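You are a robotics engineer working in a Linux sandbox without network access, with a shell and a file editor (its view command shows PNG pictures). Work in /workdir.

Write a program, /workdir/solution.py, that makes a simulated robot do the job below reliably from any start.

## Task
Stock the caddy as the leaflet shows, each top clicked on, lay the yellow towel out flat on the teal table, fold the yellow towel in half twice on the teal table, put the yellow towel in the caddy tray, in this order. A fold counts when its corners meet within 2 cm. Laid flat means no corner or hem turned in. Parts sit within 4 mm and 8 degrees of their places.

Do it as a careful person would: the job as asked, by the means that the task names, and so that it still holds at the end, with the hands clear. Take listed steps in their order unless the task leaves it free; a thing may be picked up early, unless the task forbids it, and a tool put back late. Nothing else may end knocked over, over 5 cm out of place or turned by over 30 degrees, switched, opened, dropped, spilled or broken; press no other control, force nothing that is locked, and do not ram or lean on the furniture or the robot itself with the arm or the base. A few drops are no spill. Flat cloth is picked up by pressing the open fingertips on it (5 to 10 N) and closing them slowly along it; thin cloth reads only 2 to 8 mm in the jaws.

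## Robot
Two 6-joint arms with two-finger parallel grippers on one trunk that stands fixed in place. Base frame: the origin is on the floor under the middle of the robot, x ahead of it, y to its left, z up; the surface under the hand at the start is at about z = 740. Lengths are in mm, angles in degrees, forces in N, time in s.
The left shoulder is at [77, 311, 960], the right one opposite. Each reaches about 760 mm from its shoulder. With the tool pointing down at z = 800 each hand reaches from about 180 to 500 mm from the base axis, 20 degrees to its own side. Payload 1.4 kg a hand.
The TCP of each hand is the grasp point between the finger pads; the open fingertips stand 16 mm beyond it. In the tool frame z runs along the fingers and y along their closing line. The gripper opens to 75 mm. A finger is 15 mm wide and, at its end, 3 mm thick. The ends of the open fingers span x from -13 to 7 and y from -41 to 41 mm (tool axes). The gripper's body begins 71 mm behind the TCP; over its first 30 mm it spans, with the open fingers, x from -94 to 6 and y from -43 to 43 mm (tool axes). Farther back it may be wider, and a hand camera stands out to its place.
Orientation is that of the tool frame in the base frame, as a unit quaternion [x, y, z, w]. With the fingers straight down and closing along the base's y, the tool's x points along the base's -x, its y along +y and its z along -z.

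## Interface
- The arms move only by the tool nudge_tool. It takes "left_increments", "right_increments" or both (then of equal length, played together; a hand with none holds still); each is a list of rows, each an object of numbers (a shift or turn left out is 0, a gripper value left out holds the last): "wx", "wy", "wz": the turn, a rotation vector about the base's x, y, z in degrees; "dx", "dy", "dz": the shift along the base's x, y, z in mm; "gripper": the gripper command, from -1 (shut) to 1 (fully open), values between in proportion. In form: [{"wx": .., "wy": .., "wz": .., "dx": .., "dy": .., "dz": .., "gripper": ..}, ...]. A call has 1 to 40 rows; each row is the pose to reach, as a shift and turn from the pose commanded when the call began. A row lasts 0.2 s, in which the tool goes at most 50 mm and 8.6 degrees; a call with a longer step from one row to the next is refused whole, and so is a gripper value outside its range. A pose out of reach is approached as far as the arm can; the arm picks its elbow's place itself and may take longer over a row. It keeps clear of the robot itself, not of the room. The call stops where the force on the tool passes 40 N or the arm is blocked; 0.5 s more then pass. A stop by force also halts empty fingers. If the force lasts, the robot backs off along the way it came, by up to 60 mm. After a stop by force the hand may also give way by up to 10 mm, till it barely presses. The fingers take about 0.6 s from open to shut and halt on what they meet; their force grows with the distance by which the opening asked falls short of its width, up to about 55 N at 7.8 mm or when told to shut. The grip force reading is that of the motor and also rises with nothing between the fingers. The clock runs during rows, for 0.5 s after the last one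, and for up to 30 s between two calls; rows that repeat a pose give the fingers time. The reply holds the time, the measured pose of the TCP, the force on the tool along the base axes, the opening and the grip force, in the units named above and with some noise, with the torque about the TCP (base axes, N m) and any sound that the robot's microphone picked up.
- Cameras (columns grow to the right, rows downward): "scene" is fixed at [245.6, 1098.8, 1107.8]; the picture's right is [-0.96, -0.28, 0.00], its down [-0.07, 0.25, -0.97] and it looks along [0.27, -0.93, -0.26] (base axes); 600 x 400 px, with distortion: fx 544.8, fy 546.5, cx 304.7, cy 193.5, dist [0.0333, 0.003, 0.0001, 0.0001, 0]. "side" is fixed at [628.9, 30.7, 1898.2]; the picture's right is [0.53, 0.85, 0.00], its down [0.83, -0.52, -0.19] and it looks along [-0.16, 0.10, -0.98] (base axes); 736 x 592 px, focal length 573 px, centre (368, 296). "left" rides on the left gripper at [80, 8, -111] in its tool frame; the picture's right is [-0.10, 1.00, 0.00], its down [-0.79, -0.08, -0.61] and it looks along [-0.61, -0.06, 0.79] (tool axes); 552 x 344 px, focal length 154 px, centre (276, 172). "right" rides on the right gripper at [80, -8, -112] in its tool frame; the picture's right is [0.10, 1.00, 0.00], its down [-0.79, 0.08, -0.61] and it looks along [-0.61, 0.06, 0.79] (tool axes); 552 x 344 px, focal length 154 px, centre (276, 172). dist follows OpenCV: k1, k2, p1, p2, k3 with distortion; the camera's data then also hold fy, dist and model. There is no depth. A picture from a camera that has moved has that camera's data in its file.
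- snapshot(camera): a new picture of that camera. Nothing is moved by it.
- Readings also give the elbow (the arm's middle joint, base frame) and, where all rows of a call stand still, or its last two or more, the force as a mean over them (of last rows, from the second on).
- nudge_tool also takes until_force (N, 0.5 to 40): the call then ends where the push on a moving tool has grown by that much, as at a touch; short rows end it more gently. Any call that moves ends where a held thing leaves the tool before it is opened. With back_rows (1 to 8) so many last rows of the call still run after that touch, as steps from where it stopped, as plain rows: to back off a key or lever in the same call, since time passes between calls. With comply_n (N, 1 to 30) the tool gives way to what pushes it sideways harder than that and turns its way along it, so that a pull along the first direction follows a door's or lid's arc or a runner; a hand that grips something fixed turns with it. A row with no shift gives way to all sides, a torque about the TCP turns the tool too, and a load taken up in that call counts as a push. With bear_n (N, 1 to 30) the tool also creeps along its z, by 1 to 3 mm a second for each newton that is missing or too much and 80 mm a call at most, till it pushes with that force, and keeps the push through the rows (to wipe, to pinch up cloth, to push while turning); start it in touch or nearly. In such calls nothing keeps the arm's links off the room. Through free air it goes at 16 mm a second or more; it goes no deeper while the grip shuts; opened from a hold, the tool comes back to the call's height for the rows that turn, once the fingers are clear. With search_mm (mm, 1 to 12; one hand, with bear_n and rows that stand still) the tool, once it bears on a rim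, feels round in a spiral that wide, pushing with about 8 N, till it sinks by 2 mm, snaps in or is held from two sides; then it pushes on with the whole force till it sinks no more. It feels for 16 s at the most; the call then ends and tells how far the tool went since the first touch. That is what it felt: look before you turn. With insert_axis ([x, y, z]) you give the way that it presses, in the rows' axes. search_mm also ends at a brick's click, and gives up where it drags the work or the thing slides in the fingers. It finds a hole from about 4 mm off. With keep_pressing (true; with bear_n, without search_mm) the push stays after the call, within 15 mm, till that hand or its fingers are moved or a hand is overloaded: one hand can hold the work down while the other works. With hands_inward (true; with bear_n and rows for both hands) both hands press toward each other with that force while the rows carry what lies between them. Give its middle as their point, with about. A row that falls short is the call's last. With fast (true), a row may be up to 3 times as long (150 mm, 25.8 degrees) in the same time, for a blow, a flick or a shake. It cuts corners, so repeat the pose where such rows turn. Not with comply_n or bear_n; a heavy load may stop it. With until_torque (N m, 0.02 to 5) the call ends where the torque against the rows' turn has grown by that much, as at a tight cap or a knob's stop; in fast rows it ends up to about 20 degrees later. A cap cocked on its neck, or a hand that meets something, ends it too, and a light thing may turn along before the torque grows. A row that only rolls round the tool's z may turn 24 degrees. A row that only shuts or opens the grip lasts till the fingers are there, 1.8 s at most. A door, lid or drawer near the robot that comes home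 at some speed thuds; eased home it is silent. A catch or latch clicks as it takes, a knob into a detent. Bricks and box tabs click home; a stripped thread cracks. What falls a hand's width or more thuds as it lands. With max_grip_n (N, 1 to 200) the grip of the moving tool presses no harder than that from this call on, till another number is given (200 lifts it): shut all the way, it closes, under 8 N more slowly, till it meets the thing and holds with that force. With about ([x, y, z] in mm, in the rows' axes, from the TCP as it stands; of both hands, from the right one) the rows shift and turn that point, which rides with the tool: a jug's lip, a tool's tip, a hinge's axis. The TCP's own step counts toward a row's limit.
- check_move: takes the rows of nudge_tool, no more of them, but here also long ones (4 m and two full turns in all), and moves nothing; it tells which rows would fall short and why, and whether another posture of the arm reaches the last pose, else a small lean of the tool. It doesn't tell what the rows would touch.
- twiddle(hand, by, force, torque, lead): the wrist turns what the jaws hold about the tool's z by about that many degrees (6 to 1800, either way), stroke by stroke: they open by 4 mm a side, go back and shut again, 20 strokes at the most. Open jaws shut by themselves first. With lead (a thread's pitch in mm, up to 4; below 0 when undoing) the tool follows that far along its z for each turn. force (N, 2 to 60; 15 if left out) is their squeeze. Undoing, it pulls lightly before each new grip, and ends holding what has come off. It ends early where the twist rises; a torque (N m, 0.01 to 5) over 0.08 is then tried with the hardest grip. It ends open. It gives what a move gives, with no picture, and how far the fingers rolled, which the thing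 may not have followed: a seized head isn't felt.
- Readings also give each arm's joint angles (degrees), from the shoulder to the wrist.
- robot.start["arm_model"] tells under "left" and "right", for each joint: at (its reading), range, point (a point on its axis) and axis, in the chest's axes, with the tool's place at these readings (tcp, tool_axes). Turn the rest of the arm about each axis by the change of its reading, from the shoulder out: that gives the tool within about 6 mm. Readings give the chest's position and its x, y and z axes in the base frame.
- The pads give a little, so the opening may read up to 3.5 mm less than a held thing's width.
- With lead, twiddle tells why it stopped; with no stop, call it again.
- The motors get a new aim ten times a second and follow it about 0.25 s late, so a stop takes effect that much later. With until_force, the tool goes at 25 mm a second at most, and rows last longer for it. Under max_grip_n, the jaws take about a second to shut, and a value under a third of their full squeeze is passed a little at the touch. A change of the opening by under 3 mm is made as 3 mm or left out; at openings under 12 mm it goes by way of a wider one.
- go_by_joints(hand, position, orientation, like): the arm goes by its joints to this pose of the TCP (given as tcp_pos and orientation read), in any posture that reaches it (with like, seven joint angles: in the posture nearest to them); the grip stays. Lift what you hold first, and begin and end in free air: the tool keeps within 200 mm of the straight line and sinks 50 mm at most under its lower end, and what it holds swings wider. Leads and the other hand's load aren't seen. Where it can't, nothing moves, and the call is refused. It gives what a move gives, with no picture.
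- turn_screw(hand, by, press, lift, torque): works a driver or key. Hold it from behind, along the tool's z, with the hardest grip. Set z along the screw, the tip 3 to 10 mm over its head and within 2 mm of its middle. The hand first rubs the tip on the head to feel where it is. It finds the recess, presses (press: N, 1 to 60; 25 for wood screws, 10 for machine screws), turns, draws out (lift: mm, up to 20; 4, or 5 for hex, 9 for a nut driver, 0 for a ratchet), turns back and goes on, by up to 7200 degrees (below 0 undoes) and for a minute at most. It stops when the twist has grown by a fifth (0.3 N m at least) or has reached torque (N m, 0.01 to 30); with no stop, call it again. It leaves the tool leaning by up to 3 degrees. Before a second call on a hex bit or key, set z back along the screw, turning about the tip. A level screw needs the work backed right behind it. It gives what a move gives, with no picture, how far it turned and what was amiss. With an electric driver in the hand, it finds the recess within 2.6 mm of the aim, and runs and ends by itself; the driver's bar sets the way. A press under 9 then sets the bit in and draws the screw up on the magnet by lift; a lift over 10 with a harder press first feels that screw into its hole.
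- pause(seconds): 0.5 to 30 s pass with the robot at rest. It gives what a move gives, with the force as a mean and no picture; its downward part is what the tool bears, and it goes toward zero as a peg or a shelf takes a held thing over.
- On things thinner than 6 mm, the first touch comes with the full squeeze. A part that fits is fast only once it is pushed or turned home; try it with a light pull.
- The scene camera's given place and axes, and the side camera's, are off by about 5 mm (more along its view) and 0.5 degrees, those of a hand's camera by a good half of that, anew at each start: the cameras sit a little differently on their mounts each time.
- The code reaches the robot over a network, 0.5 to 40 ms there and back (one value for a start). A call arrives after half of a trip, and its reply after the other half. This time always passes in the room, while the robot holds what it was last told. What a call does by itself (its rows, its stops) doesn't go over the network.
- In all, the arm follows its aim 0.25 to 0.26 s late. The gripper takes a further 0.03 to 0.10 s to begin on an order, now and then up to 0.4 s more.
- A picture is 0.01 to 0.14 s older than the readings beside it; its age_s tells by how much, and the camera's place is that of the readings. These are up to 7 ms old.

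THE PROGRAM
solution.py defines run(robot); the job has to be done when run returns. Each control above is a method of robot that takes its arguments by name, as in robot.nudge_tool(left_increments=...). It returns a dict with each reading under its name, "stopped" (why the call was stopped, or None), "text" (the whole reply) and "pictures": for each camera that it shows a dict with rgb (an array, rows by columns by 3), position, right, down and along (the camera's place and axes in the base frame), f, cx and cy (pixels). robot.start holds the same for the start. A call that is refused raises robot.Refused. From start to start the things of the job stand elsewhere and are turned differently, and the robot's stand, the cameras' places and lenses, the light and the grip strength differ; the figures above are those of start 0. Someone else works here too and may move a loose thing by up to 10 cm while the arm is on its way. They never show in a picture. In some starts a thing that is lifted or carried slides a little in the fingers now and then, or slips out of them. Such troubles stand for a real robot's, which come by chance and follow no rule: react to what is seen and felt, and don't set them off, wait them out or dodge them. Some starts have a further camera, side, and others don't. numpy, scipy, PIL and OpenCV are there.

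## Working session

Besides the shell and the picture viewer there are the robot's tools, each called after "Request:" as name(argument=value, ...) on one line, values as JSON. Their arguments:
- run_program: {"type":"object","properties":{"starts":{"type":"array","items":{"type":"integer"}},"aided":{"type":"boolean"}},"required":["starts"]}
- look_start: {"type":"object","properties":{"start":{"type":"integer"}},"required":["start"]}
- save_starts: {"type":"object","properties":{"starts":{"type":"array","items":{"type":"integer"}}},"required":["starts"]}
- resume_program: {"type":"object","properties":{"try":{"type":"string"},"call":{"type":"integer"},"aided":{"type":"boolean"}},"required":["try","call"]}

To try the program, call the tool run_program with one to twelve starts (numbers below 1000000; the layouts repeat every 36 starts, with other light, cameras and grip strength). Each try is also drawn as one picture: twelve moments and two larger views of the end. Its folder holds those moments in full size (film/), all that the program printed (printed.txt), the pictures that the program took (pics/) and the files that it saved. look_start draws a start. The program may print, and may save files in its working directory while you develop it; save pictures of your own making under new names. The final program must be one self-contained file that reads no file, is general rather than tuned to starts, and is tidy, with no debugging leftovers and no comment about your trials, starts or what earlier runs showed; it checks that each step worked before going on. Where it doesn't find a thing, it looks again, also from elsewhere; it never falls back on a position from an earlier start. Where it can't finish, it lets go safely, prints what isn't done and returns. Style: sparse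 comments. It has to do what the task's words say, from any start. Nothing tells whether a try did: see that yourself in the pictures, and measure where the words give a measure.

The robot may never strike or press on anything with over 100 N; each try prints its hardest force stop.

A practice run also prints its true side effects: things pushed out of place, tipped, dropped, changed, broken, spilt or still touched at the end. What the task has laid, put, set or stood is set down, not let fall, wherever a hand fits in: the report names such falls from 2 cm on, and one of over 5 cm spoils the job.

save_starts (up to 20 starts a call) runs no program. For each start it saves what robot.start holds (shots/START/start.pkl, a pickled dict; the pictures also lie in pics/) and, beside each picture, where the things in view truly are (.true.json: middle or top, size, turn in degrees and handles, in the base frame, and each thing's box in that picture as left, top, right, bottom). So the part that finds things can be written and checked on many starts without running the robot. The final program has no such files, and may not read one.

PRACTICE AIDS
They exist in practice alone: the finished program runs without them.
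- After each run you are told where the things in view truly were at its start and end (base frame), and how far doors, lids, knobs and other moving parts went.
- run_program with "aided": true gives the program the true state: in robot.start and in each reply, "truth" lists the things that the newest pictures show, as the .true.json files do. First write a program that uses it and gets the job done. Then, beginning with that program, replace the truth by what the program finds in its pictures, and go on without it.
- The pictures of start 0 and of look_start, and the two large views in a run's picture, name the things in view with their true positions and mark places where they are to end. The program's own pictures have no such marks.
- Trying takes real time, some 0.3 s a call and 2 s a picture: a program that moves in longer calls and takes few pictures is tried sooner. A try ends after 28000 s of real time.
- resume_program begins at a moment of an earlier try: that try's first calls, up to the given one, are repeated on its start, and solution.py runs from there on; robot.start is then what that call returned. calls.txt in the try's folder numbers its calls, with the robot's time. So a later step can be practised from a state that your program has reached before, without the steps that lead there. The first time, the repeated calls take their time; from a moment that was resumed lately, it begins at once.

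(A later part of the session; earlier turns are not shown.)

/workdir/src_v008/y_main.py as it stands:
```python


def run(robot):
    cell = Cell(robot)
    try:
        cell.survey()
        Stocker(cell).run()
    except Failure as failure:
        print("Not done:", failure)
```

```bash
cd /workdir; cat src/i_towel.py src/j_fold.py
```

```text
def tip_of(R):
    """The way from the TCP to the lowest part of the fingertips."""
    x = np.clip(-1.5 - 40 * R[2, 0], -8, 5)
    return np.r_[(R @ [x, 0, TIP])[:2], min((R @ [edge, 0, TIP])[2] for edge in (-8, 5))]


def tip_pose(xy, height, R):
    return at_height(xy, height) - tip_of(R), R


class Grip:
    """A pinch at the cloth's rim: the outer finger sweeps the rim against the inner one, which stays at the anchor."""

    def __init__(self, corner, yaw, tilt, bite=38.0):
        self.corner, self.yaw, self.tilt, self.bite = corner, yaw, tilt, bite
        self.R, self.opening, closing = attitude(yaw, tilt), bite + 5, heading(yaw + 90)
        self.aligned = abs(closing @ corner.inward)
        self.xy = corner.xy + (bite - self.opening / 2) * corner.inward
        self.anchor = self.xy + self.opening / 2 * closing * np.clip(2 * closing @ corner.inward, -1, 1)

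    def at(self, corner):
        return Grip(corner, self.yaw, self.tilt, self.bite)


class Handler:
    """Looks at the towel, pinches it, carries it and lets it go."""

    PRESS = 6.5

    def __init__(self, cell):
        self.cell, self.scene, self.rig = cell, cell.scene, cell.rig
        self.left, self.right = cell.arms
        self.shape, self.views = None, []
        self.last = self.scene.towel.corners.mean(0) if self.scene.towel else self.scene.caddy.xy - [0, 500]

    def outlook(self, arm, xy, side):
        """A pose beside the place from which the camera looks down on it."""
        for pull, lean in ((20, 0), (40, 15), (60, 30), (110, 30), (150, 42), (210, 42)):
            spot = xy + [0, 165 * side]
            spot = spot - pull * heading(arm.radial(spot))
            spot[0] = max(spot[0], 230)
            R = attitude(np.clip(wrap(90 * side - arm.radial(spot)), -105, 105) + arm.radial(spot), -24, -side * lean)
            for height in (250, 300):
                p = at_height(spot, height)
                if arm.model.reaches(p, R) and clearance([(p, R)], OPEN, self.scene.obstacles()) > 20:
                    return p, R
        return None

    def views_of(self, xy):
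        views, wishes = [], [(self.right, -1), (self.left, 1)]
        goals = {arm: self.outlook(arm, xy, side) for arm, side in wishes}
        rounds = [{arm: goal for arm, goal in goals.items() if goal}]
        rounds += [{self.cell.other(arm): self.outlook(self.cell.other(arm), xy - [0, 100 * side], side)}
                   for arm, side in wishes if not goals[arm]]
        for goals in rounds:
            if goals and all(goals.values()):
                self.cell.go_together(goals, dict.fromkeys(goals, OPEN))
                views += [self.snap(arm) for arm in goals]
        return views

    def snap(self, arm):
        view = arm.snap()
        self.scene.register(view)
        return view

    def look(self):
        """Finds the towel's whole outline."""
        home = self.scene.caddy.xy - [0, 380]
        for xy in (self.last, home, home - [0, 300], home + [150, -150], self.scene.caddy.xy, self.last):
            self.views = []
            for _ in range(3):
                self.views += self.views_of(xy)
                shape = Shape(self.views, Grid(xy - 380, xy + 380, 2))
                if shape.area < 6000:
                    break
                self.shape, self.last, self.scene.towel = shape, shape.centre, Heap(shape.outline)
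                hidden = shape.hidden()
                hidden = hidden[hidden[:, 0] > self.cell.near_edge() + 12]
                show(self, "shape")  #dev
                if len(hidden) < 8:
                    return shape
                xy = (shape.centre + hidden.mean(0)) / 2
            else:
                return self.shape
        raise Failure("the towel is not to be found")

    def grips(self, arm, corner, least=0.0, bite=38.0, wanted=None):
        """Ways to pinch a corner, as (cost, grip), the cheapest first."""
        radial, found = arm.radial(corner.xy), []
        obstacles = self.scene.obstacles(self.scene.towel)
        if corner.xy[0] < self.cell.near_edge() + 6:
            return []
        for yaw in bearing(corner.inward) + np.arange(0, 360, 15):
            turned = wrap(yaw - radial)
            for tilt in (0, 10, 18, 25, 31, 37, 43) if abs(turned) < 100 else ():
                grip = Grip(corner, radial + turned, tilt, bite)
                pose = tip_pose(grip.xy, 0, grip.R)
                if grip.aligned < least:
                    break
                if arm.model.reaches(*pose, 12):
                    room = clearance([pose], grip.opening, obstacles)
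                    pushed = clearance([arm.model.command(*pose, -self.PRESS * UP)], grip.opening, [Trunk], table=False)
                    if room > 5 and pushed > 12:
                        twist = 0 if wanted is None else abs(wrap(yaw - wanted)) / 10
                        found.append((0.4 * tilt + abs(turned) / 25 + 20 * max(0.7 - grip.aligned, 0) + twist
                                      + 0.3 * max(25 - room, 0), grip))
                    break
        return sorted(found, key=lambda item: item[0])

    def pair(self, corners, wanted=None):
        """The best grips of both hands on two corners, and their cost."""
        options = [self.grips(arm, corner, 0.8 * (corner.angle > 125), wanted=wanted)
                   for arm, corner in zip(self.cell.arms, corners)]
        for (first, left), (second, right) in sorted(itertools.product(*options), key=lambda two: two[0][0] + two[1][0]):
            if hands_apart(tip_pose(left.anchor, 0, left.R), tip_pose(right.anchor, 0, right.R)) > 35:
                return first + second, {self.left: left, self.right: right}
        return np.inf, None

    def take(self, grips, refine=None):
        """Pinches the cloth. Returns the grips as they were made, or None with the hands empty."""
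        goals = {arm: tip_pose(grip.xy, 85, grip.R) for arm, grip in grips.items()}
        goals = {arm: (arm.within_reach(p, R), R) for arm, (p, R) in goals.items()}
        if self.cell.go_together(goals, dict.fromkeys(goals, OPEN)):
            return None
        views = [self.snap(arm) for arm in grips]
        if not all(self.shape.agrees(view, grip.xy) for view, grip in zip(views, grips.values())):
            return None
        shape = Shape(self.views + views, self.shape.grid)
        corners = refine(shape) if refine else shape.corners(165)
        for arm, grip in grips.items():
            nearest = min(corners, key=lambda corner: norm(corner.xy - grip.corner.xy), default=grip.corner)
            note("take", arm.side, "yaw", grip.yaw, "tilt", grip.tilt, "aligned", grip.aligned, grip.corner.xy, "moved", nearest.xy - grip.corner.xy, "angle", nearest.angle, true_corner(self, nearest.xy))  #dev
            grips[arm] = grip.at(nearest) if norm(nearest.xy - grip.corner.xy) < 25 else grip
            arm.trust_readings()
        self.rig.move({arm: [Step(*goals[arm], grip.opening), Step(*tip_pose(grip.xy, 12, grip.R), pace=15)]
                       for arm, grip in grips.items()})
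        push = -self.PRESS * UP
        for arm in grips:
            arm.trust_readings()
        self.rig.move({arm: [Step(*tip_pose(grip.xy, 0, grip.R), pace=4),
                             Step(*tip_pose(grip.xy, 0, grip.R), force=push, rows=3),
                             Step(*tip_pose(grip.xy, 0, grip.R), force=push, rows=2),
                             Step(*tip_pose(grip.anchor, 0, grip.R), 13.0, 1.1 * push, rows=8),
                             Step(*tip_pose(grip.anchor, 0, grip.R), 0.0, 1.1 * push)]
                       for arm, grip in grips.items()}, rest=2)
        note("shut", [(arm.width, arm.pose()[0] - tip_pose(grip.anchor, 0, grip.R)[0], arm.force) for arm, grip in grips.items()])  #dev
        self.rig.move({arm: [Step(*tip_pose(grip.anchor, 0, grip.R), rows=2),
                             Step(*tip_pose(grip.anchor, 14, grip.R), pace=7)] for arm, grip in grips.items()})
        held(self, grips, "taken")  #dev
        if self.holds(grips):
            return grips
        self.let_go(grips)
        return None

    @staticmethod
    def holds(arms):
        return all(arm.width > 0.8 for arm in arms)

    def posture(self, arm, xy, height, yaw):
        """The most upright pose that has the fingertips there."""
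        radial = arm.radial(xy)
        axis, roll = np.r_[heading(radial - 90), 0], np.clip(wrap(yaw - radial), -100, 100)
        for swing in range(0, 76, 4):
            pose = tip_pose(xy, height, turn(np.radians(swing) * axis) @ attitude(radial + roll))
            if arm.model.reaches(*pose, 12):
                return pose
        note("UNREACHED", arm.side, xy, height)  #dev
        return tip_pose(xy, height, turn(np.radians(48) * axis) @ attitude(radial + roll))

    def carry(self, paths, pace=22.0, rest=1):
        """Takes the fingertips through (xy, height, yaw) places; tells whether the cloth is still held."""
        stopped = self.rig.move({arm: [Step(*self.posture(arm, *place), pace=pace) for place in path]
                                 for arm, path in paths.items()}, rest)
        return self.holds(paths) and not stopped

    def tip(self, arm):
        p, R = arm.pose()
        return p + tip_of(R)

    def let_go(self, arms, opening=50.0):
        plans = {}
        for arm in arms:
            p, R = arm.pose()
            arm.trust_readings()
            lift = opening / 2 * abs(R[2, 1])
            plans[arm] = [Step(p + (1 + lift / 2) * UP, R, 25.0), Step(p + (3 + lift) * UP, R, opening, rows=3),
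                          Step(p + (25 + lift) * UP, R, pace=8), Step(arm.within_reach(p + 70 * UP, R), R, pace=20)]
        self.rig.move(plans, rest=0)

    def abandon(self, arms):
        """Lowers what is still held onto the table, and lets go."""
        note("ABANDON", [(arm.side, arm.width) for arm in arms])  #dev
        for arm in [arm for arm in arms if self.holds([arm])]:
            tip, yaw = self.tip(arm), bearing(arm.pose()[1][:, 1]) - 90
            xy = np.array([max(tip[0], self.cell.near_edge() + 150), min(tip[1], self.scene.caddy.xy[1] - 280)])
            self.cell.park(self.cell.other(arm)) if not self.holds([self.cell.other(arm)]) else None
            self.carry({arm: [(xy, max(tip[2] - TABLE, 30), yaw), (xy + [60, 0], 25, yaw)]})
            self.let_go([arm])
            self.last = xy
        self.let_go([arm for arm in arms if arm.asked < 20]) if any(arm.asked < 20 for arm in arms) else None


class Folder(Handler):
    """Lays the towel flat, folds it twice and puts it in the tray."""

    def run(self):
        for _ in range(4):
            if self.fold_once(*self.flatten()) and self.fold_again() and self.stow():
                return
            return  #dev
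        raise Failure("the towel is not folded in the tray")

    def bounds(self):
        """How far left the towel may lie, and the x of its far hem when it is laid out."""
        caddy = self.scene.caddy.world([[-113, -148, 0], [113, -148, 0]])
        return min(caddy[:, 1].min() - 55, 150.0), max(self.cell.near_edge() + 340, 570.0)

    def is_flat(self):
        quad, sides, stray = self.shape.measure()
        note("flat?", sides, "stray", stray, "area", self.shape.area / 300 ** 2, quad and np.array([c.angle for c in quad]))  #dev
        return np.abs(sides - 303).max() < 13 and stray < 12

    def flatten(self):
        for _ in range(7):
            checkpoint(self, "flatten")  #dev
            self.look()
            plan = self.is_flat() and self.plan_fold()
            if plan:
                return plan
            self.improve()
        raise Failure("the towel does not lie flat")

    def promise(self, a, b):
        """How likely two corners of the outline are the ends of one hem."""
        count, distance = len(self.shape.outline), norm(a.xy - b.xy)
        rim = Shape.STEP * min((a.index - b.index) % count, (b.index - a.index) % count)
        straight = np.exp(-((distance - 303) / 20) ** 2 - ((rim - distance) / 20) ** 2)
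        return (a.likeness + b.likeness + 0.8 * min(distance, 300) / 300 + straight * a.likeness * b.likeness
                - max(rim - 330, 0) / 150 - max(distance - 320, 0) / 40)

    def improve(self):
        shape, (limit, far) = self.shape, self.bounds()
        corners = shape.corners(160)
        pairs = sorted(((self.promise(*two), two) for two in itertools.combinations(corners, 2)
                        if norm(two[0].xy - two[1].xy) > 120), key=lambda item: -item[0])
        shift = np.array([far - 160 - shape.centre[0], limit - shape.outline[:, 1].max()])
        options = []
        for promise, two in pairs[:6]:
            if options and promise < max(option[0] for option in options):
                break
            for order in (two, two[::-1]):
                across = bearing(order[0].xy - order[1].xy)
                if abs(wrap(across - 90)) < 115:
                    cost, grips = self.pair(order, across - 90)
                    note("pair", promise, order[0].xy, order[1].xy, cost)  #dev
                    if grips:
                        options.append((promise - cost / 100, grips))
        merit, grips = max(options, key=lambda option: option[0], default=(-9, None))
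        if norm(shift) > 60 and pairs and merit < pairs[0][0] - 0.45 and self.drag(corners, shift):
            return
        if grips:
            self.hang_out(grips)

    def drag(self, corners, shift):
        """Pulls the towel along by its leading corner."""
        for corner in sorted(corners, key=lambda corner: 0.5 * max(corner.angle - 100, 0) - corner.xy @ unit(shift)):
            options = [(cost + norm(corner.xy + shift - arm.model.base[:2]) / 20, arm, grip) for arm in self.cell.arms
                       for cost, grip in self.grips(arm, corner, 0.8 * (corner.angle > 125))[:1]]
            if options:
                _, arm, grip = min(options, key=lambda option: option[0])
                note("drag", arm.side, corner.xy, shift)  #dev
                self.cell.park(self.cell.other(arm))
                if self.take({arm: grip}):
                    end = grip.xy + shift
                    self.carry({arm: [(xy, 18, grip.yaw) for xy in line(grip.anchor, end, 5)[1:]] + [(end, 7, grip.yaw)]})
                    self.let_go([arm])
                    self.last = self.last + shift
                return True
        return False

    def hang_out(self, grips):
        """Lifts the towel with both hands, draws it taut between them and lays it down by dragging it forward."""
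        grips = self.take(grips)
        if grips is None:
            return
        left, right = grips[self.left].anchor, grips[self.right].anchor
        middle, span, across = (left + right) / 2, norm(left - right), bearing(left - right)
        turned, (limit, far) = wrap(90 - across), self.bounds()
        near = max(self.cell.near_edge() - 40, 235)

        def places(stations):
            return {arm: [(np.array(centre) + arm.sign * width / 2 * heading(across + share * turned), height,
                           grips[arm].yaw + share * turned) for centre, width, height, share in stations] for arm in grips}

        top = np.array([near + 60, limit - 150])
        rise = [(middle + t * (top - middle), span, height, t) for t, height in ((0, 60), (0.25, 170), (0.6, 290), (1, 380))]
        good = self.carry(places(rise), 28)
        held(self, grips, "hanging")  #dev
        for _ in range(8):
            if not good:
                break
            asked = span + 24
            top[1] = limit - 20 - max(asked, 260) / 2
            good = self.carry(places([(top, asked, 380, 1)]), 12, 2)
            span = norm(self.tip(self.left) - self.tip(self.right))
            note("stretch", asked, span, self.left.force, self.right.force)  #dev
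            if span < asked - 9:
                break
        held(self, grips, "taut")  #dev
        y = top[1]
        way = [((near, y), span, 380, 1), ((near + 15, y), span, 315, 1)]
        way += [((x, y), span, height, 1) for x, height in line((near + 15, 315), (far - 45, 25), 6)[1:]]
        if good and self.carry(places(way + [((far - 15, y), span, 7, 1)]), 20):
            held(self, grips, "laid")  #dev
            self.let_go(grips)
            self.last = np.array([far - 150, y])
        else:
            self.abandon(grips)

    def plan_fold(self):
        """The grips on the far or on the near hem, and the corners that they are to meet."""
        quad, plans = self.shape.quad(), []
        k = int(np.argmax([quad[k].xy[0] + quad[k - 1].xy[0] for k in range(4)]))
        far, near = (quad[k], quad[k - 1]), (quad[k - 3], quad[k - 2])
        for corners, partners, extra in ((far, near, 0), (near, far, 18)):
            if all(norm(corner.xy - arm.model.base[:2]) < 680 for arm, corner in zip(self.cell.arms, partners)):
                cost, grips = self.pair(corners, bearing(far[0].xy - far[1].xy) - 90)
                plans += [(cost + extra, grips, partners)] if grips else []
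        note("fold plans", [plan[0] for plan in plans])  #dev
        return min(plans, key=lambda plan: plan[0])[1:] if plans else None

    @staticmethod
    def mirror(point, start, end):
        """Where a point of the cloth lands when the fold takes start to end."""
        way = unit(end - start)
        return point + 2 * ((start + end) / 2 - point) @ way * way

    def fold_over(self, grips, ends, height):
        paths = {}
        for arm, grip in grips.items():
            apex = 0.42 * norm(ends[arm] - grip.anchor)
            paths[arm] = [(grip.anchor + t * (ends[arm] - grip.anchor), max(rise * apex, height), grip.yaw)
                          for t, rise in ((0.1, 0.3), (0.3, 0.72), (0.45, 1), (0.55, 1), (0.75, 0.65), (0.95, 0.25), (1, 0))]
        if not self.carry(paths, 16):
            self.abandon(grips)
            return False
        held(self, grips, "over")  #dev
        self.let_go(grips)
        return True

    def fold_once(self, grips, partners):
        grips = self.take(grips)
        if grips is None:
            return False
        ends = {arm: self.mirror(grip.anchor, grip.corner.xy, partner.xy) for (arm, grip), partner in zip(grips.items(), partners)}
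        self.last = (self.last + (partners[0].xy + partners[1].xy) / 2) / 2
        done = self.fold_over(grips, ends, 10)
        quad, sides, stray = self.look().measure()
        note("half?", sides, "stray", stray)  #dev
        return done and quad is not None

    @staticmethod
    def middles(shape):
        quad = shape.quad() or []
        return [Corner((a.xy + b.xy) / 2, (heading(bearing(b.xy - a.xy) + 1), heading(bearing(b.xy - a.xy) + 179)),
                       (norm(b.xy - a.xy) / 2,) * 2) for a, b in zip(quad, quad[1:] + quad[:1])]

    def fold_again(self):
        checkpoint(self, "fold again")  #dev
        ends = sorted(self.middles(self.shape), key=lambda middle: middle.xy[1])[::3]
        options = [(cost + norm(ends[1].xy - arm.model.base[:2]) / 20, arm, grip) for arm in self.cell.arms
                   for cost, grip in self.grips(arm, ends[0], 0.99, 32)[:1]]
        _, arm, grip = min(options, key=lambda option: option[0])
        self.cell.park(self.cell.other(arm))
        grips = self.take({arm: grip}, self.middles)
        if grips is None:
            return False
        self.last = self.last + [0, 75]
        done = self.fold_over(grips, {arm: self.mirror(grips[arm].anchor, grips[arm].corner.xy, ends[1].xy)}, 18)
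        quad, sides, stray = self.look().measure()
        note("quarter?", sides, "stray", stray)  #dev
        return done and quad is not None

    def stow(self):
        checkpoint(self, "stow")  #dev
        arm, caddy = self.left, self.scene.caddy
        centre = self.shape.centre
        options = [(cost + 10 * side.inward[1], grip) for side in self.middles(self.shape)
                   for cost, grip in self.grips(arm, side, 0.85, 40)[:1]]
        options.sort(key=lambda option: option[0])
        self.cell.park(self.right)
        grips = self.take({arm: options[0][1]}, self.middles)
        if grips is None:
            return False
        grip = grips[arm]
        outward, tray = -grip.corner.inward, caddy.world(Caddy.TRAY)[:2]
        turned = wrap(np.degrees(caddy.pose[2]) - bearing(outward), 90)
        way, yaw = heading(bearing(outward) + turned), grip.yaw + turned
        end = tray + (grip.anchor - centre) @ outward * way
        path = [(grip.anchor - 40 * outward, 70, grip.yaw), (grip.anchor - 70 * outward, 150, grip.yaw),
                (grip.anchor - 70 * outward, 290, grip.yaw), (end - 125 * way, 290, yaw)]
        if not self.carry({arm: path}, 22, 3):
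            return self.abandon(grips)
        held(self, grips, "carried")  #dev
        path = [(end - 125 * way, 150, yaw), (end - 115 * way, 125, yaw), (end - 70 * way, 95, yaw), (end - 25 * way, 55, yaw), (end, 30, yaw)]
        self.carry({arm: path}, 12)
        held(self, grips, "in tray")  #dev
        self.let_go(grips)
        self.last = tray
        self.views = self.views_of(tray)
        show(self, "end")  #dev
        return True
```

```bash
cd /workdir; cat src/e_motion.py src/h_shape.py
```

```text
def hand_points(opening):
    """Points on the fingers, the gripper's body, the wrist and the camera, in the tool frame."""
    points = []
    for z, front, thick in ((16, -8, 3), (7, -15, 5), (-4, -22, 7), (-14, -31, 10), (-24, -40, 14), (-39, -62, 20),
                            (-50, -92, 25), (-66, -92, 25)):
        points += [(x, side * (opening / 2 + y), z) for x in np.linspace(front, 5, 2 + (5 - front) // 14)
                   for y in (0, thick) for side in (-1, 1)]
    points += [(x, y, z) for x in np.linspace(-94, 6, 7) for y in np.linspace(-45, 45, 6) for z in (-66, -90)]
    points += [(x, y, z) for x in (40, 72, 88, 104) for y in (-20, 0, 20) for z in (-102, -118, -134)]
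    return np.vstack([points, rings([(32, -115), (32, -140), (32, -165)], 10) - [44, 0, 0],
                      rings([(50, -180), (50, -220)], 12) - [65, 0, 0]])


def clearance(poses, opening, obstacles, held=None, table=True):
    points = hand_points(opening)
    if held:
        points = np.vstack([points, held.kind.clouds[0][::3] @ held.axes.T + held.origin])
    points = np.array([p + points @ R.T for p, R in poses])
    wrist = points[:, (hand_points(opening)[:, 2] < -30).nonzero()[0], 2].min() - TABLE
    return min([wrist] * table + [obstacle.gap(points).min() for obstacle in obstacles])


def hands_apart(first, second):
    a, b = (p + hand_points(50) @ R.T for p, R in (first, second))
    return norm(a[:, None] - b, axis=2).min()


class Step:
    """A pose to go to, the opening to have there and the force to push with; pace is in mm a row."""

    def __init__(self, p, R, opening=None, force=None, pace=45.0, rows=1):
        self.p, self.R, self.opening = np.array(p, float), R, opening
        self.force, self.pace, self.rows = force, pace, rows


class Arm:
    def __init__(self, rig, side):
        self.rig, self.side = rig, side
        self.sign = 1 if side == "left" else -1
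        self.model = Model(rig.robot.start, side)
        self.aim = self.model.chain(self.q)[:2]
        self.asked, self.held = OPEN, None

    @property
    def q(self):
        """The joint readings, sharpened by the finer reading of the tool's place."""
        q = np.radians(self.rig.readings[self.side + "_joint angles"])[Model.JOINTS]
        got, _, points, axes = self.model.chain(q)
        J = np.cross(axes, got - points)
        return q + J @ np.linalg.solve(J.T @ J + 4e4 * np.eye(3), self.rig.readings[self.side + "_tcp_pos"] - got)

    @property
    def width(self):
        return self.rig.readings[self.side + "_grip_width"]

    @property
    def force(self):
        return np.array(self.rig.readings[self.side + "_contact_force"])

    def pose(self):
        return self.model.tool(self.q)

    def radial(self, xy):
        return bearing(np.asarray(xy)[:2] - self.model.base[:2])

    def trust_readings(self):
        """Counts the next move from where the hand is, so that it makes up for the joints' lag."""
        self.aim = self.model.chain(self.q)[:2]

    def move(self, *steps, **options):
        return self.rig.move({self: steps}, **options)

    def arc(self, start, end, count=None):
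        """Poses from one to another, swinging round the arm's base."""
        base, polar = self.model.base[:2], []
        for p, R in (start, end):
            angle = self.radial(p)
            polar.append((np.array([norm(p[:2] - base), angle, p[2]]), turn(-np.radians(angle) * UP) @ R))
        (a, first), (b, last) = polar
        rolls = [np.radians(wrap(bearing(R[:, 1]) - 90)) for R in (first, last)]
        first, last = turn(-rolls[0] * UP) @ first, turn(-rolls[1] * UP) @ last
        count = count or int(np.ceil(max(norm(end[0] - start[0]) / 85, abs(rolls[1] - rolls[0]) / 0.25, 1)))
        poses = []
        for t in np.linspace(0, 1, count + 1)[1:]:
            radius, angle, z = a + t * (b - a)
            yaw = np.radians(angle) + rolls[0] + t * (rolls[1] - rolls[0])
            poses.append((np.r_[base + radius * heading(angle), z],
                          turn(yaw * UP) @ turn(t * turn_of(last @ first.T)) @ first))
        return poses

    def within_reach(self, p, R, pull=0.0):
        inward = -np.r_[heading(self.radial(p)), 0]
        pull = min(pull, max(norm((p - self.model.base)[:2]) - 260, 0))
        for shift in (0, 15, 30, 50, 75, 100, 140, -20, -40):
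            if self.model.reaches(p + (pull + shift) * inward, R):
                return p + (pull + shift) * inward
        return None

    def route(self, p, R, obstacles, opening=None):
        """Steps up, over and down to a pose, as low as the obstacles allow."""
        start, options = self.pose(), []
        width = self.width if self.held else max(self.width, opening or 0)
        for pull, rise in [(pull, rise) for pull in (0, 70, 140) for rise in (0, 20, 40, 65, 95, 130)]:
            height = max(start[0][2], p[2]) + rise
            ends = [(self.within_reach(np.r_[at[:2], height], frame, pull), frame) for at, frame in (start, (p, R))]
            if any(end[0] is None for end in ends):
                continue
            poses = [ends[0], *self.arc(*ends), (p, R)]
            dense = [ends[0], *self.arc(*ends, 4 * len(poses)), *((at, R) for at in line(ends[1][0], p, 5)[1:3])]
            room = min(clearance(dense, width, obstacles, self.held), 14)
            options.append((room - 0.01 * len(options), poses))
            if room == 14:
                break
        room, poses = max(options, key=lambda option: option[0], default=(-1, None))
        note("route room", room, len(options)) if room < 13 else None  #dev
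        if room < 0:
            raise Failure("no free way for the %s hand" % self.side)
        if norm(poses[0][0] - start[0]) < 1:
            poses = poses[1:]
        if len(poses) > 1 and norm(poses[-2][0] - p) < 1:
            poses = poses[:-1]
        pace = 35 if self.held else 45
        return [Step(*pose, None if k == 0 and len(poses) > 1 else opening, pace=pace) for k, pose in enumerate(poses)]

    def settle(self, p, R, within=1.0, tries=2):
        for _ in range(tries):
            at, frame = self.pose()
            if norm(at - p) < within and norm(turn_of(R @ frame.T)) < 0.01:
                break
            self.trust_readings()
            self.move(Step(p, R))

    def snap(self):
        picture = self.rig.call("snapshot", camera=self.side)["pictures"][self.side]
        return View(self.model, self.q, self.width, picture)


class Rig:
    def __init__(self, robot):
        self.robot, self.readings, self.heard = robot, dict(robot.start), ""
        self.left, self.right = self.arms = [Arm(self, "left"), Arm(self, "right")]

    def call(self, name, **arguments):
        reply = getattr(self.robot, name)(**arguments)
        self.readings.update(reply)
        self.heard += str(reply.get("heard", ""))
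        return reply

    def move(self, plans, rest=1, **options):
        """Plays the arms' steps side by side. Returns why it stopped short, or None."""
        tracks = {arm: [(*arm.aim, arm.asked)] for arm in plans}
        for steps in zip(*plans.values()):
            goals = {arm: arm.model.command(step.p, step.R, step.force) for arm, step in zip(plans, steps)}
            legs = [(goals[arm][0] - tracks[arm][-1][0], turn_of(goals[arm][1] @ tracks[arm][-1][1].T))
                    for arm in plans]
            count = int(np.ceil(max(max(norm(shift) / step.pace, np.degrees(norm(swing)) / 8, step.rows)
                                    for step, (shift, swing) in zip(steps, legs))))
            for arm, step, (shift, swing) in zip(plans, steps, legs):
                p, R, opening = tracks[arm][-1]
                change = 0 if step.opening is None else step.opening - opening
                tracks[arm] += [(p + t * shift, turn(t * swing) @ R, opening + t * change)
                                for t in np.linspace(0, 1, count + 1)[1:]]
        tracks = {arm: track[1:] + track[-1:] * rest for arm, track in tracks.items()}
        for first in range(0, max(map(len, tracks.values())), 40):
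            chunks = {arm: track[first:first + 40] for arm, track in tracks.items()}
            rows = {arm.side + "_increments": [self.row(arm, *item) for item in chunk] for arm, chunk in chunks.items()}
            reply = self.call("nudge_tool", **rows, **options)
            stopped = reply["stopped"]
            for arm, chunk in chunks.items():
                arm.aim, arm.asked = chunk[-1][:2], chunk[-1][2]
                if arm.side + " hand out of reach" in reply["text"]:
                    note("short", [l for l in reply["text"].splitlines() if "out of reach" in l])  #dev
                    arm.aim = arm.model.command(*arm.pose(), -arm.force if norm(arm.force) > 6 else None)
            if stopped:
                note("stopped:", stopped)  #dev
                for arm in plans:
                    arm.trust_readings()
                return stopped
        return None

    @staticmethod
    def row(arm, p, R, opening):
        values = [*(p - arm.aim[0]), *np.degrees(turn_of(R @ arm.aim[1].T)), np.clip(2 * opening / OPEN - 1, -1, 1)]
        return dict(zip(("dx", "dy", "dz", "wx", "wy", "wz", "gripper"), map(float, values)))

    def swing(self, goals, opening=None):
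        """Takes hands that are clear of the table's things to their poses."""
        starts = {arm: arm.pose() for arm in goals}
        count = max(len(arm.arc(starts[arm], goal)) for arm, goal in goals.items())
        for arm in goals:
            arm.trust_readings()
        return self.move({arm: [Step(p, R, opening) for p, R in arm.arc(starts[arm], goal, count)]
                          for arm, goal in goals.items()})


class Shape:
    """The towel's outline on the table, pieced together from several views."""

    SIDE = 300.0
    STEP = 2.0

    def __init__(self, views, grid, height=3.0):
        self.grid, points = grid, grid.points(height)
        total, weight, bare = 0.0, 1e-4, 0.0
        for view in views:
            warm = np.clip(0.5 + 2.5 * (np.exp(view.red) - np.exp(view.blue) - 0.1), 0, 1)
            known = cv2.dilate(np.maximum(view.teal, view.cloth()), disc(1))
            values, seen = view.read(np.dstack([warm * known, known, cv2.erode(view.teal, disc(2))]), points)
            offset = view.p - points
            trust = seen * (300 * offset[..., 2] / (offset ** 2).sum(2)) ** 4
            total, weight = total + trust * values[..., 0], weight + trust * values[..., 1]
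            bare = np.maximum(bare, values[..., 2] * (trust > 0.01))
        self.known = weight > 0.01
        self.cover = blur(total / weight * (1 - bare) * self.known, 0.7)
        count, labels, stats, _ = cv2.connectedComponentsWithStats(np.uint8(self.cover > 0.5))
        self.mask = np.zeros(labels.shape, np.uint8)
        self.area, self.outline = 0.0, np.zeros((0, 2))
        if count > 1:
            contours = cv2.findContours(np.uint8(labels == 1 + np.argmax(stats[1:, 4])), cv2.RETR_EXTERNAL,
                                        cv2.CHAIN_APPROX_NONE)[0]
            cv2.drawContours(self.mask, contours, 0, 1, -1)
            self.area = self.mask.sum() * grid.step ** 2
        if self.area > 1500:
            self.outline = self.trace(contours[0][:, 0, ::-1] * grid.step + grid.low)

    @property
    def centre(self):
        return self.grid.xy[self.mask > 0].mean(0).astype(float)

    def hidden(self):
        """The points of the outline beyond which nothing was seen."""
        sure = cv2.erode(np.float32(self.known), disc(3), borderValue=0)
        return self.outline[sample(sure, self.grid.cells(self.outline) + 0.5) < 0.5]

    def agrees(self, view, xy):
        """Whether a new view shows the towel round that place as it was."""
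        points = self.grid.points(3)[norm(self.grid.xy - xy, axis=2) < 110]
        inside = sample(blur(self.mask, 3), self.grid.cells(points[:, :2]) + 0.5)
        (teal, seen), cloth = view.read(view.teal, points), view.read(view.cloth(), points)[0]
        shares = [(seen * part * wrong).sum() / ((seen * part).sum() + 50)
                  for part, wrong in ((inside > 0.95, teal), (inside < 0.05, cloth))]
        note("agrees", np.array(shares) * 100)  #dev
        return shares[0] < 0.1 and shares[1] < 0.3

    def trace(self, cells):
        """The outline, anticlockwise and evenly spaced."""
        if cv2.contourArea(np.float32(cells), True) < 0:
            cells = cells[::-1]
        smooth = sum(np.roll(cells, k, 0) for k in range(-2, 3)) / 5
        along = unit(np.roll(smooth, -1, 0) - np.roll(smooth, 1, 0))
        outward = np.c_[along[:, 1], -along[:, 0]]
        offsets = np.arange(-4, 5.1, 0.5)
        cover = sample(self.cover, self.grid.cells(smooth[:, None] + offsets[:, None] * outward[:, None]) + 0.5)
        points = smooth + (offsets[0] - 0.25 + 0.5 * (cover > 0.5).sum(1))[:, None] * outward
        points = np.r_[points, points[:1]]
        length = np.r_[0, np.cumsum(norm(np.diff(points, axis=0), axis=1))]
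        stations = np.arange(0, length[-1], self.STEP)
        return np.c_[np.interp(stations, length, points[:, 0]), np.interp(stations, length, points[:, 1])]

    def run(self, index, way, longest=310.0):
        """The line along which the outline leaves a corner, and how far it keeps to a line."""
        points = self.outline[(index + way * np.arange(3, int(longest / self.STEP))) % len(self.outline)]
        centre = points[:14].mean(0)
        along = np.linalg.svd(points[:14] - centre)[2][0]
        along *= np.sign(along @ (points[13] - points[0]))
        count = 14
        while count < len(points):
            chord = unit(points[count] - points[0])
            if np.abs((points[:count] - points[0]) @ [chord[1], -chord[0]]).max() > 2.5 + 0.05 * count:
                break
            count += 1
        return centre, along, self.STEP * (count + 2)

    def corners(self, widest=140.0):
        """The outline's convex corners, anticlockwise."""
        points, found = self.outline, []
        ahead, behind = (unit(np.roll(points, k, 0) - points) for k in (-10, 10))
        angles = np.degrees(np.arctan2(cross(ahead, behind), (ahead * behind).sum(1))) % 360
        least = np.min([np.roll(angles, k) for k in range(-10, 11)], axis=0)
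        for index in np.nonzero((angles <= least) & (angles < widest))[0]:
            (a, onward, first), (b, back, second) = self.run(index, 1), self.run(index, -1)
            meet = a + onward * cross(b - a, back) / max(cross(onward, back), 0.1)
            found.append(Corner(meet if norm(meet - points[index]) < 7 else points[index], (onward, back),
                                (first, second), norm(meet - points[index]), index))
        return found

    def quad(self):
        """The four corners that span most of the outline."""
        quads = itertools.combinations(self.corners(), 4)
        return max(quads, key=lambda quad: cv2.contourArea(np.float32([c.xy for c in quad])), default=None)

    def measure(self):
        """The quad, its sides' lengths and how far the outline strays from it."""
        quad = self.quad()
        if quad is None:
            return None, np.zeros(4), np.inf
        points = np.array([corner.xy for corner in quad])
        polygon = np.float32(points)
        stray = max(abs(cv2.pointPolygonTest(polygon, tuple(point), True)) for point in self.outline)
        return quad, norm(np.roll(points, -1, 0) - points, axis=1), stray


class Corner:
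    """A corner of the outline, with its two edges, how far they run straight and how much it is rounded off."""

    def __init__(self, xy, edges, lengths=(0, 0), blunt=0.0, index=0):
        self.xy, self.edges, self.lengths, self.blunt, self.index = xy, edges, lengths, blunt, index
        self.inward = unit(edges[0] + edges[1])
        self.angle = np.degrees(np.arccos(np.clip(edges[0] @ edges[1], -1, 1)))

    @property
    def likeness(self):
        """How much it looks like one of the towel's own corners, from 0 to 1."""
        return np.exp(-((self.angle - 88) / 28) ** 2) * (0.6 + 0.4 * min(*self.lengths, 150) / 150)
```

```bash
cd /workdir; cat src/f_look.py src/y_main.py src/z_dev.py
```

```text
class Cell:
    """The robot and what it knows: looking, finding things and getting about."""

    # x, y, height, yaw, tilt and lean of the left hand and of the right hand.
    SURVEY = [((310, 300, 250, 0, 0, 0), (320, -290, 250, 0, 0, 0)),
              ((350, 390, 200, -45, 0, 15), (330, -80, 220, 60, 15, 0)),
              ((390, 270, 160, 70, 0, -25), (450, -60, 190, 20, 25, 5)),
              ((320, 190, 160, 25, -8, 10), (290, -130, 170, 105, 0, -15)),
              ((490, 130, 200, -15, 28, 0), (420, -230, 170, -50, -5, 25)),
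              ((420, -10, 190, -45, 22, 0), (270, -380, 200, 50, 0, 0)),
              ((270, 130, 180, -95, -5, 10), (500, -300, 220, 30, 25, -15))]

    def __init__(self, robot):
        self.rig = Rig(robot)
        self.left, self.right = self.arms = self.rig.arms
        self.scene = Scene(arm.model for arm in self.arms)

    def other(self, arm):
        return self.right if arm is self.left else self.left

    def survey(self):
        views = {arm: [View(arm.model, arm.q, arm.width, self.rig.robot.start["pictures"][arm.side])]
                 for arm in self.arms}
        for poses in self.SURVEY:
            self.rig.swing({arm: (at_height(pose, pose[2]), attitude(*pose[3:])) for arm, pose in zip(self.arms, poses)})
            for arm in self.arms:
                views[arm].append(arm.snap())
        scene, every = self.scene, views[self.left] + views[self.right]
        scene.caddy = Caddy.search(views[self.left]) or Caddy.search(every, range(-40, 50, 10))
        if scene.caddy is None:
            raise Failure("the caddy is not in sight")
        rim = scene.caddy.world(rings([(150, 25)]))
        for arm in self.arms:
            fit_fingers(views[arm])
            for view in sorted(views[arm], key=lambda view: -view.sees(rim).sum() / norm(view.p - rim.mean(0))):
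                view.place()
                scene.add(view)
            for view in views[arm]:
                view.place()
                view.mask_hand()
            scene.find_table([view for view in every if view.marks])
        scene.leaflet, scene.towel = Leaflet.search(every), Heap.search(every)
        for name in KINDS:
            self.spot(name, every, self.table_grid())
        for view in every:
            scene.register(view)
        scene.views = [view for view in every if view.marks]
        scene.kept = len(scene.views)
        scene.adjust(3)
        for view in every:
            view.forget()
        self.report("survey")  #dev

    def near_edge(self):
        edge = self.scene.edges.get("near")
        return edge.xy[0] if edge else self.scene.caddy.xy[0] - Caddy.HALF[0]

    def table_grid(self, around=None, reach=170):
        left = self.scene.edges["left"].xy[1] if "left" in self.scene.edges else 650.0
        low, high = np.array([self.near_edge(), -650.0]), np.array([self.near_edge() + 640, min(left, 650)])
        if around is not None:
            low, high = np.maximum(low, around - reach), np.minimum(high, around + reach)
        return Grid(low, high, 3)

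    def spot(self, name, views, grid):
        scene = self.scene
        clouds = [cloud for part in scene.parts.values() if part.name != name for cloud in part.clouds()]
        part = Part.search(name, [view.without(clouds) for view in views], grid,
                           scene.obstacles(scene.parts.get(name), scene.towel, Trunk))
        if part:
            scene.parts[name] = part
        return part

    def look(self, arm):
        view = arm.snap()
        self.take_in(arm, view)
        return view

    def take_in(self, arm, view):
        clear = view.clear.copy()
        if arm.held:
            arm.held.cover(view, view.clear, 0, 3)
        self.scene.add(view)
        view.clear = clear

    def go(self, arm, p, R, opening=None, but=()):
        if norm((self.other(arm).pose()[0] - p)[:2]) < 400 or (self.other(arm).pose()[0][1] - p[1]) * arm.sign > -300:
            self.park(self.other(arm))
        arm.trust_readings()
        return arm.move(*arm.route(p, R, self.scene.obstacles(*but), opening))

    def go_together(self, goals, openings):
        routes = {arm: arm.route(*goal, self.scene.obstacles(), openings[arm]) for arm, goal in goals.items()}
        count = max(map(len, routes.values()))
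        routes = {arm: steps + steps[-1:] * (count - len(steps)) for arm, steps in routes.items()}
        poses = [[(step.p, step.R) for step in routes[arm]] if arm in routes else [arm.pose()] * count for arm in self.arms]
        if min(map(hands_apart, *poses)) < 20 + 40 * (len(goals) == 1):
            for arm in self.arms:
                self.park(arm)
            routes = {arm: arm.route(*goal, self.scene.obstacles(), openings[arm]) for arm, goal in goals.items()}
            count = max(map(len, routes.values()))
            routes = {arm: steps + steps[-1:] * (count - len(steps)) for arm, steps in routes.items()}
        for arm in goals:
            arm.trust_readings()
        return self.rig.move(routes)

    def park(self, arm):
        p, R = at_height((250, 430 * arm.sign), 200), attitude(20 * arm.sign)
        if norm(arm.pose()[0] - p) > 30:
            arm.trust_readings()
            arm.move(*arm.route(p, R, self.scene.obstacles()))

    def vantage(self, arm, xy, distance, turned=0.0):
        """A free pose from which the arm's camera has the place in sight."""
        yaw = arm.radial(xy) + turned
        for tilt in (0, 10, 20, 30, 40, 50):
            R = attitude(yaw, tilt)
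            p = at_height(xy, 0) - distance * R[:, 2]
            p[2] = max(p[2], TABLE + 135)
            if arm.model.reaches(p, R) and clearance([(p, R)], OPEN, self.scene.obstacles()) > 15:
                return p, R
        return None

    def nearest_arm(self, xy):
        return min(self.arms, key=lambda arm: norm(xy - arm.model.base[:2]))

    def seek(self, name):
        """Looks for a part round the place where it was last seen, and then all over the table."""
        old = self.scene.parts.get(name)
        last = self.scene.caddy.xy - [0, 280] if old is None else old.xy
        views = []
        for shift in ((0, 0), (-90, -110), (110, 100), (110, -110), (-90, 110), (40, -300), (240, 0), (-40, 330)):
            xy = np.maximum(last + shift, [self.near_edge() + 70, -600])
            arm = self.nearest_arm(xy)
            pose = self.vantage(arm, xy, 190)
            if pose:
                self.go(arm, *pose, OPEN)
                views.append(self.look(arm))
                part = self.spot(name, views, self.table_grid()) or self.spot(name, views[-1:], self.table_grid())
                if part:
                    return part
        raise Failure("the %s is not to be found" % name)

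    def check_caddy(self, arm, view):
        """Whether the caddy is where it was; if not, finds it again."""
        view = view.without([cloud for part in self.scene.parts.values() for cloud in part.clouds()])
        if arm.held:
            arm.held.cover(view, view.clear, 0, 3)
        hits, count = support(view, Landmark.match(self.scene.caddy, view, 3), 1.5)
        note("caddy support", hits, count)  #dev
        if count < 12 or hits > 0.35 * count:
            return True
        self.seek_caddy(arm)
        return False

    def seek_caddy(self, arm):
        scene, old = self.scene, self.scene.caddy
        stock = {name: old.local(part.origin) for name, part in scene.parts.items() if part.foot > 0}
        views = []
        for shift, turned in (((-30, -40), 0), ((-60, 60), -25), ((0, -140), 30)):
            pose = self.vantage(arm, old.xy + shift, 240, turned)
            if pose:
                self.go(arm, *pose)
                views.append(arm.snap())
        caddy = Caddy.search(views, np.degrees(old.pose[2]) + np.arange(-30, 31, 3)) if views else None
        if caddy is None:
            raise Failure("the caddy is not to be found")
        caddy.filled = old.filled
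        caddy.refine(views)
        scene.caddy = caddy
        for view in views:
            self.take_in(arm, view)
        for name, local in stock.items():
            scene.parts[name].pose[:2] = caddy.world(local)[:2]


def run(robot):
    cell = Cell(robot)
    try:
        cell.survey()
        Stocker(cell).run()
        Folder(cell).run()
    except Failure as failure:
        print("Not done:", failure)


import os, pickle, time, traceback
DEV = {'t0': time.time(), 'log': None, 'n': 0, 'time': 0}
cv2.setNumThreads(1)
np.set_printoptions(precision=1, suppress=True, linewidth=200)


def note(*words):
    text = ' '.join('%.2f' % w if isinstance(w, (float, np.floating)) else str(w) for w in words)
    print('[%d %.0fs %.0fr]' % (DEV['n'], DEV['time'], time.time() - DEV['t0']), text, file=DEV['log'], flush=True)


def keep(name, rgb):
    if DEV['log'] or DEV.get('dir'):
        cv2.imwrite(os.path.join(DEV.get('dir', '.'), '%04d_%s.png' % (DEV['n'], name)), np.clip(rgb, 0, 255).astype(np.uint8)[..., ::-1])


class Recorder:
    def __init__(self, robot):
        self.robot, self.start, self.Refused = robot, robot.start, robot.Refused
        self.file = open('calls.pkl', 'wb'); DEV['log'] = open('notes.txt', 'w'); self.put('start', {}, robot.start)

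    def put(self, name, args, reply):
        r = dict(reply)
        if 'truth' in r: DEV['truth'] = {t['name']: t for t in r['truth']}
        DEV['time'] = r.get('time', DEV['time'])
        r['pictures'] = {k: dict(p, rgb=cv2.imencode('.png', p['rgb'])[1]) for k, p in r.get('pictures', {}).items()}
        pickle.dump((name, args, r), self.file); self.file.flush()

    def __getattr__(self, name):
        def call(**args):
            DEV['n'] += 1
            try: reply = getattr(self.robot, name)(**args)
            except self.Refused as e:
                self.put(name, args, {'refused': str(e)}); note('REFUSED', e); raise
            self.put(name, args, reply)
            return reply
        return call


_run = globals().get('run')


def run(robot):
    robot = Recorder(robot)
    try: globals().get('trial', _run)(robot)
    except Exception:
        note(traceback.format_exc()); print(traceback.format_exc()[-300:])


NAMES = {'tin': 'wax tin', 'applicator': 'wax applicator', 'bottle': 'polish bottle', 'lid': 'wax tin lid', 'cap': 'polish cap', 'grip': 'applicator grip'}


def _offset(self):
    t = DEV.get('truth', {}).get('waxing caddy')
    if t and self.scene.caddy: DEV['off'] = np.r_[self.scene.caddy.xy - t['centre'][:2], 0]
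    return DEV.get('off', np.zeros(3))


def _truth(self, name, foot, view=None, held=False):
    t = DEV.get('truth', {}).get(NAMES[name])
    if not t: return ''
    return 'true-est %s tilt %s' % (np.r_[t['centre'][:2], t['centre'][2] - t['size'][2] / 2] + _offset(self) - foot, t.get('tilt'))


def _report(self, tag):
    s = self.scene
    note(tag, 'caddy', s.caddy.pose, 'off', _offset(self), 'leaflet', s.leaflet and s.leaflet.pose, {k: p.xy for k, p in s.parts.items()})


Cell.truth, Cell.report = _truth, _report


class _Out(pickle.Pickler):
    def persistent_id(self, obj):
        if isinstance(obj, type) and globals().get(obj.__name__) is obj: return obj.__name__
        if isinstance(obj, Recorder) or type(obj).__name__ == 'Replay': return 'robot'
        if isinstance(obj, np.ndarray) and obj.ndim > 1 and obj.size > 150000: return 'none'


def checkpoint(state, tag=''):
    if DEV['log']:
        with open('state_%04d.pkl' % DEV['n'], 'wb') as f: _Out(f).dump(state)
        note('checkpoint', tag)


def restore(path, robot):
    class In(pickle.Unpickler):
        def persistent_load(self, name): return robot if name == 'robot' else None if name == 'none' else globals()[name]
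    DEV['n'] = int(path[-8:-4])
    return In(open(path, 'rb')).load()


def _towel(h):
    t = DEV.get('truth', {}).get('yellow towel')
    return (np.array(t['own_corners']) + _offset(h.cell) - [0, 0, TABLE], t) if t else (None, None)


def true_corner(h, xy):
    c, t = _towel(h)
    if c is None: return ''
    k = int(np.argmin(norm(c[:, :2] - xy, axis=1)))
    return 'true %d at %s' % (k, np.r_[c[k, :2] - xy, c[k, 2]])


def _flat(c): return ' '.join('(%d %d %d)' % tuple(p) for p in c.round())


def held(h, grips, tag):
    for arm in grips: keep(tag.replace(' ', '') + '_' + arm.side, arm.snap().rgb)
    try: keep(tag.replace(' ', '') + '_scene', h.rig.call('snapshot', camera='scene')['pictures']['scene']['rgb']) if tag in ('taut', 'over', 'carried') else None
    except Exception: pass
    c, t = _towel(h)
    note(tag, [(arm.side, arm.width, (h.tip(arm) - [0, 0, TABLE]).round()) for arm in grips], '' if c is None else _flat(c))


def show(h, tag):
    c, t = _towel(h); s = h.shape
    g = Grid(h.last - 250, h.last + 250, 1.25)
    im = np.ascontiguousarray(np.clip(g.average(h.views, lambda v: v.rgb, 3, 0.001)[0], 0, 255).astype(np.uint8))
    f = lambda p: tuple(np.int32(g.cells(p[:2]) + .5))
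    if tag != 'end':
        for p in s.outline: cv2.circle(im, f(p), 0, (255, 0, 0), -1)
        for k in s.corners(160): cv2.putText(im, '%d' % k.angle, f(k.xy - 22 * k.inward + [4, -12]), 0, .4, (0, 0, 0))
    if c is not None:
        for k, p in enumerate(c): cv2.circle(im, f(p), 2, (0, 0, 255), 1); cv2.putText(im, '%d:%d' % (k, p[2]), f(p + [-8 * (k - 1.5), 4, 0]), 0, .35, (255, 255, 255))
        note(tag, _flat(c), 'open', t['lies_open'], 'top', t['top_z'] - TABLE, 'area', s.area / 9e4)
    keep(tag, im)
```

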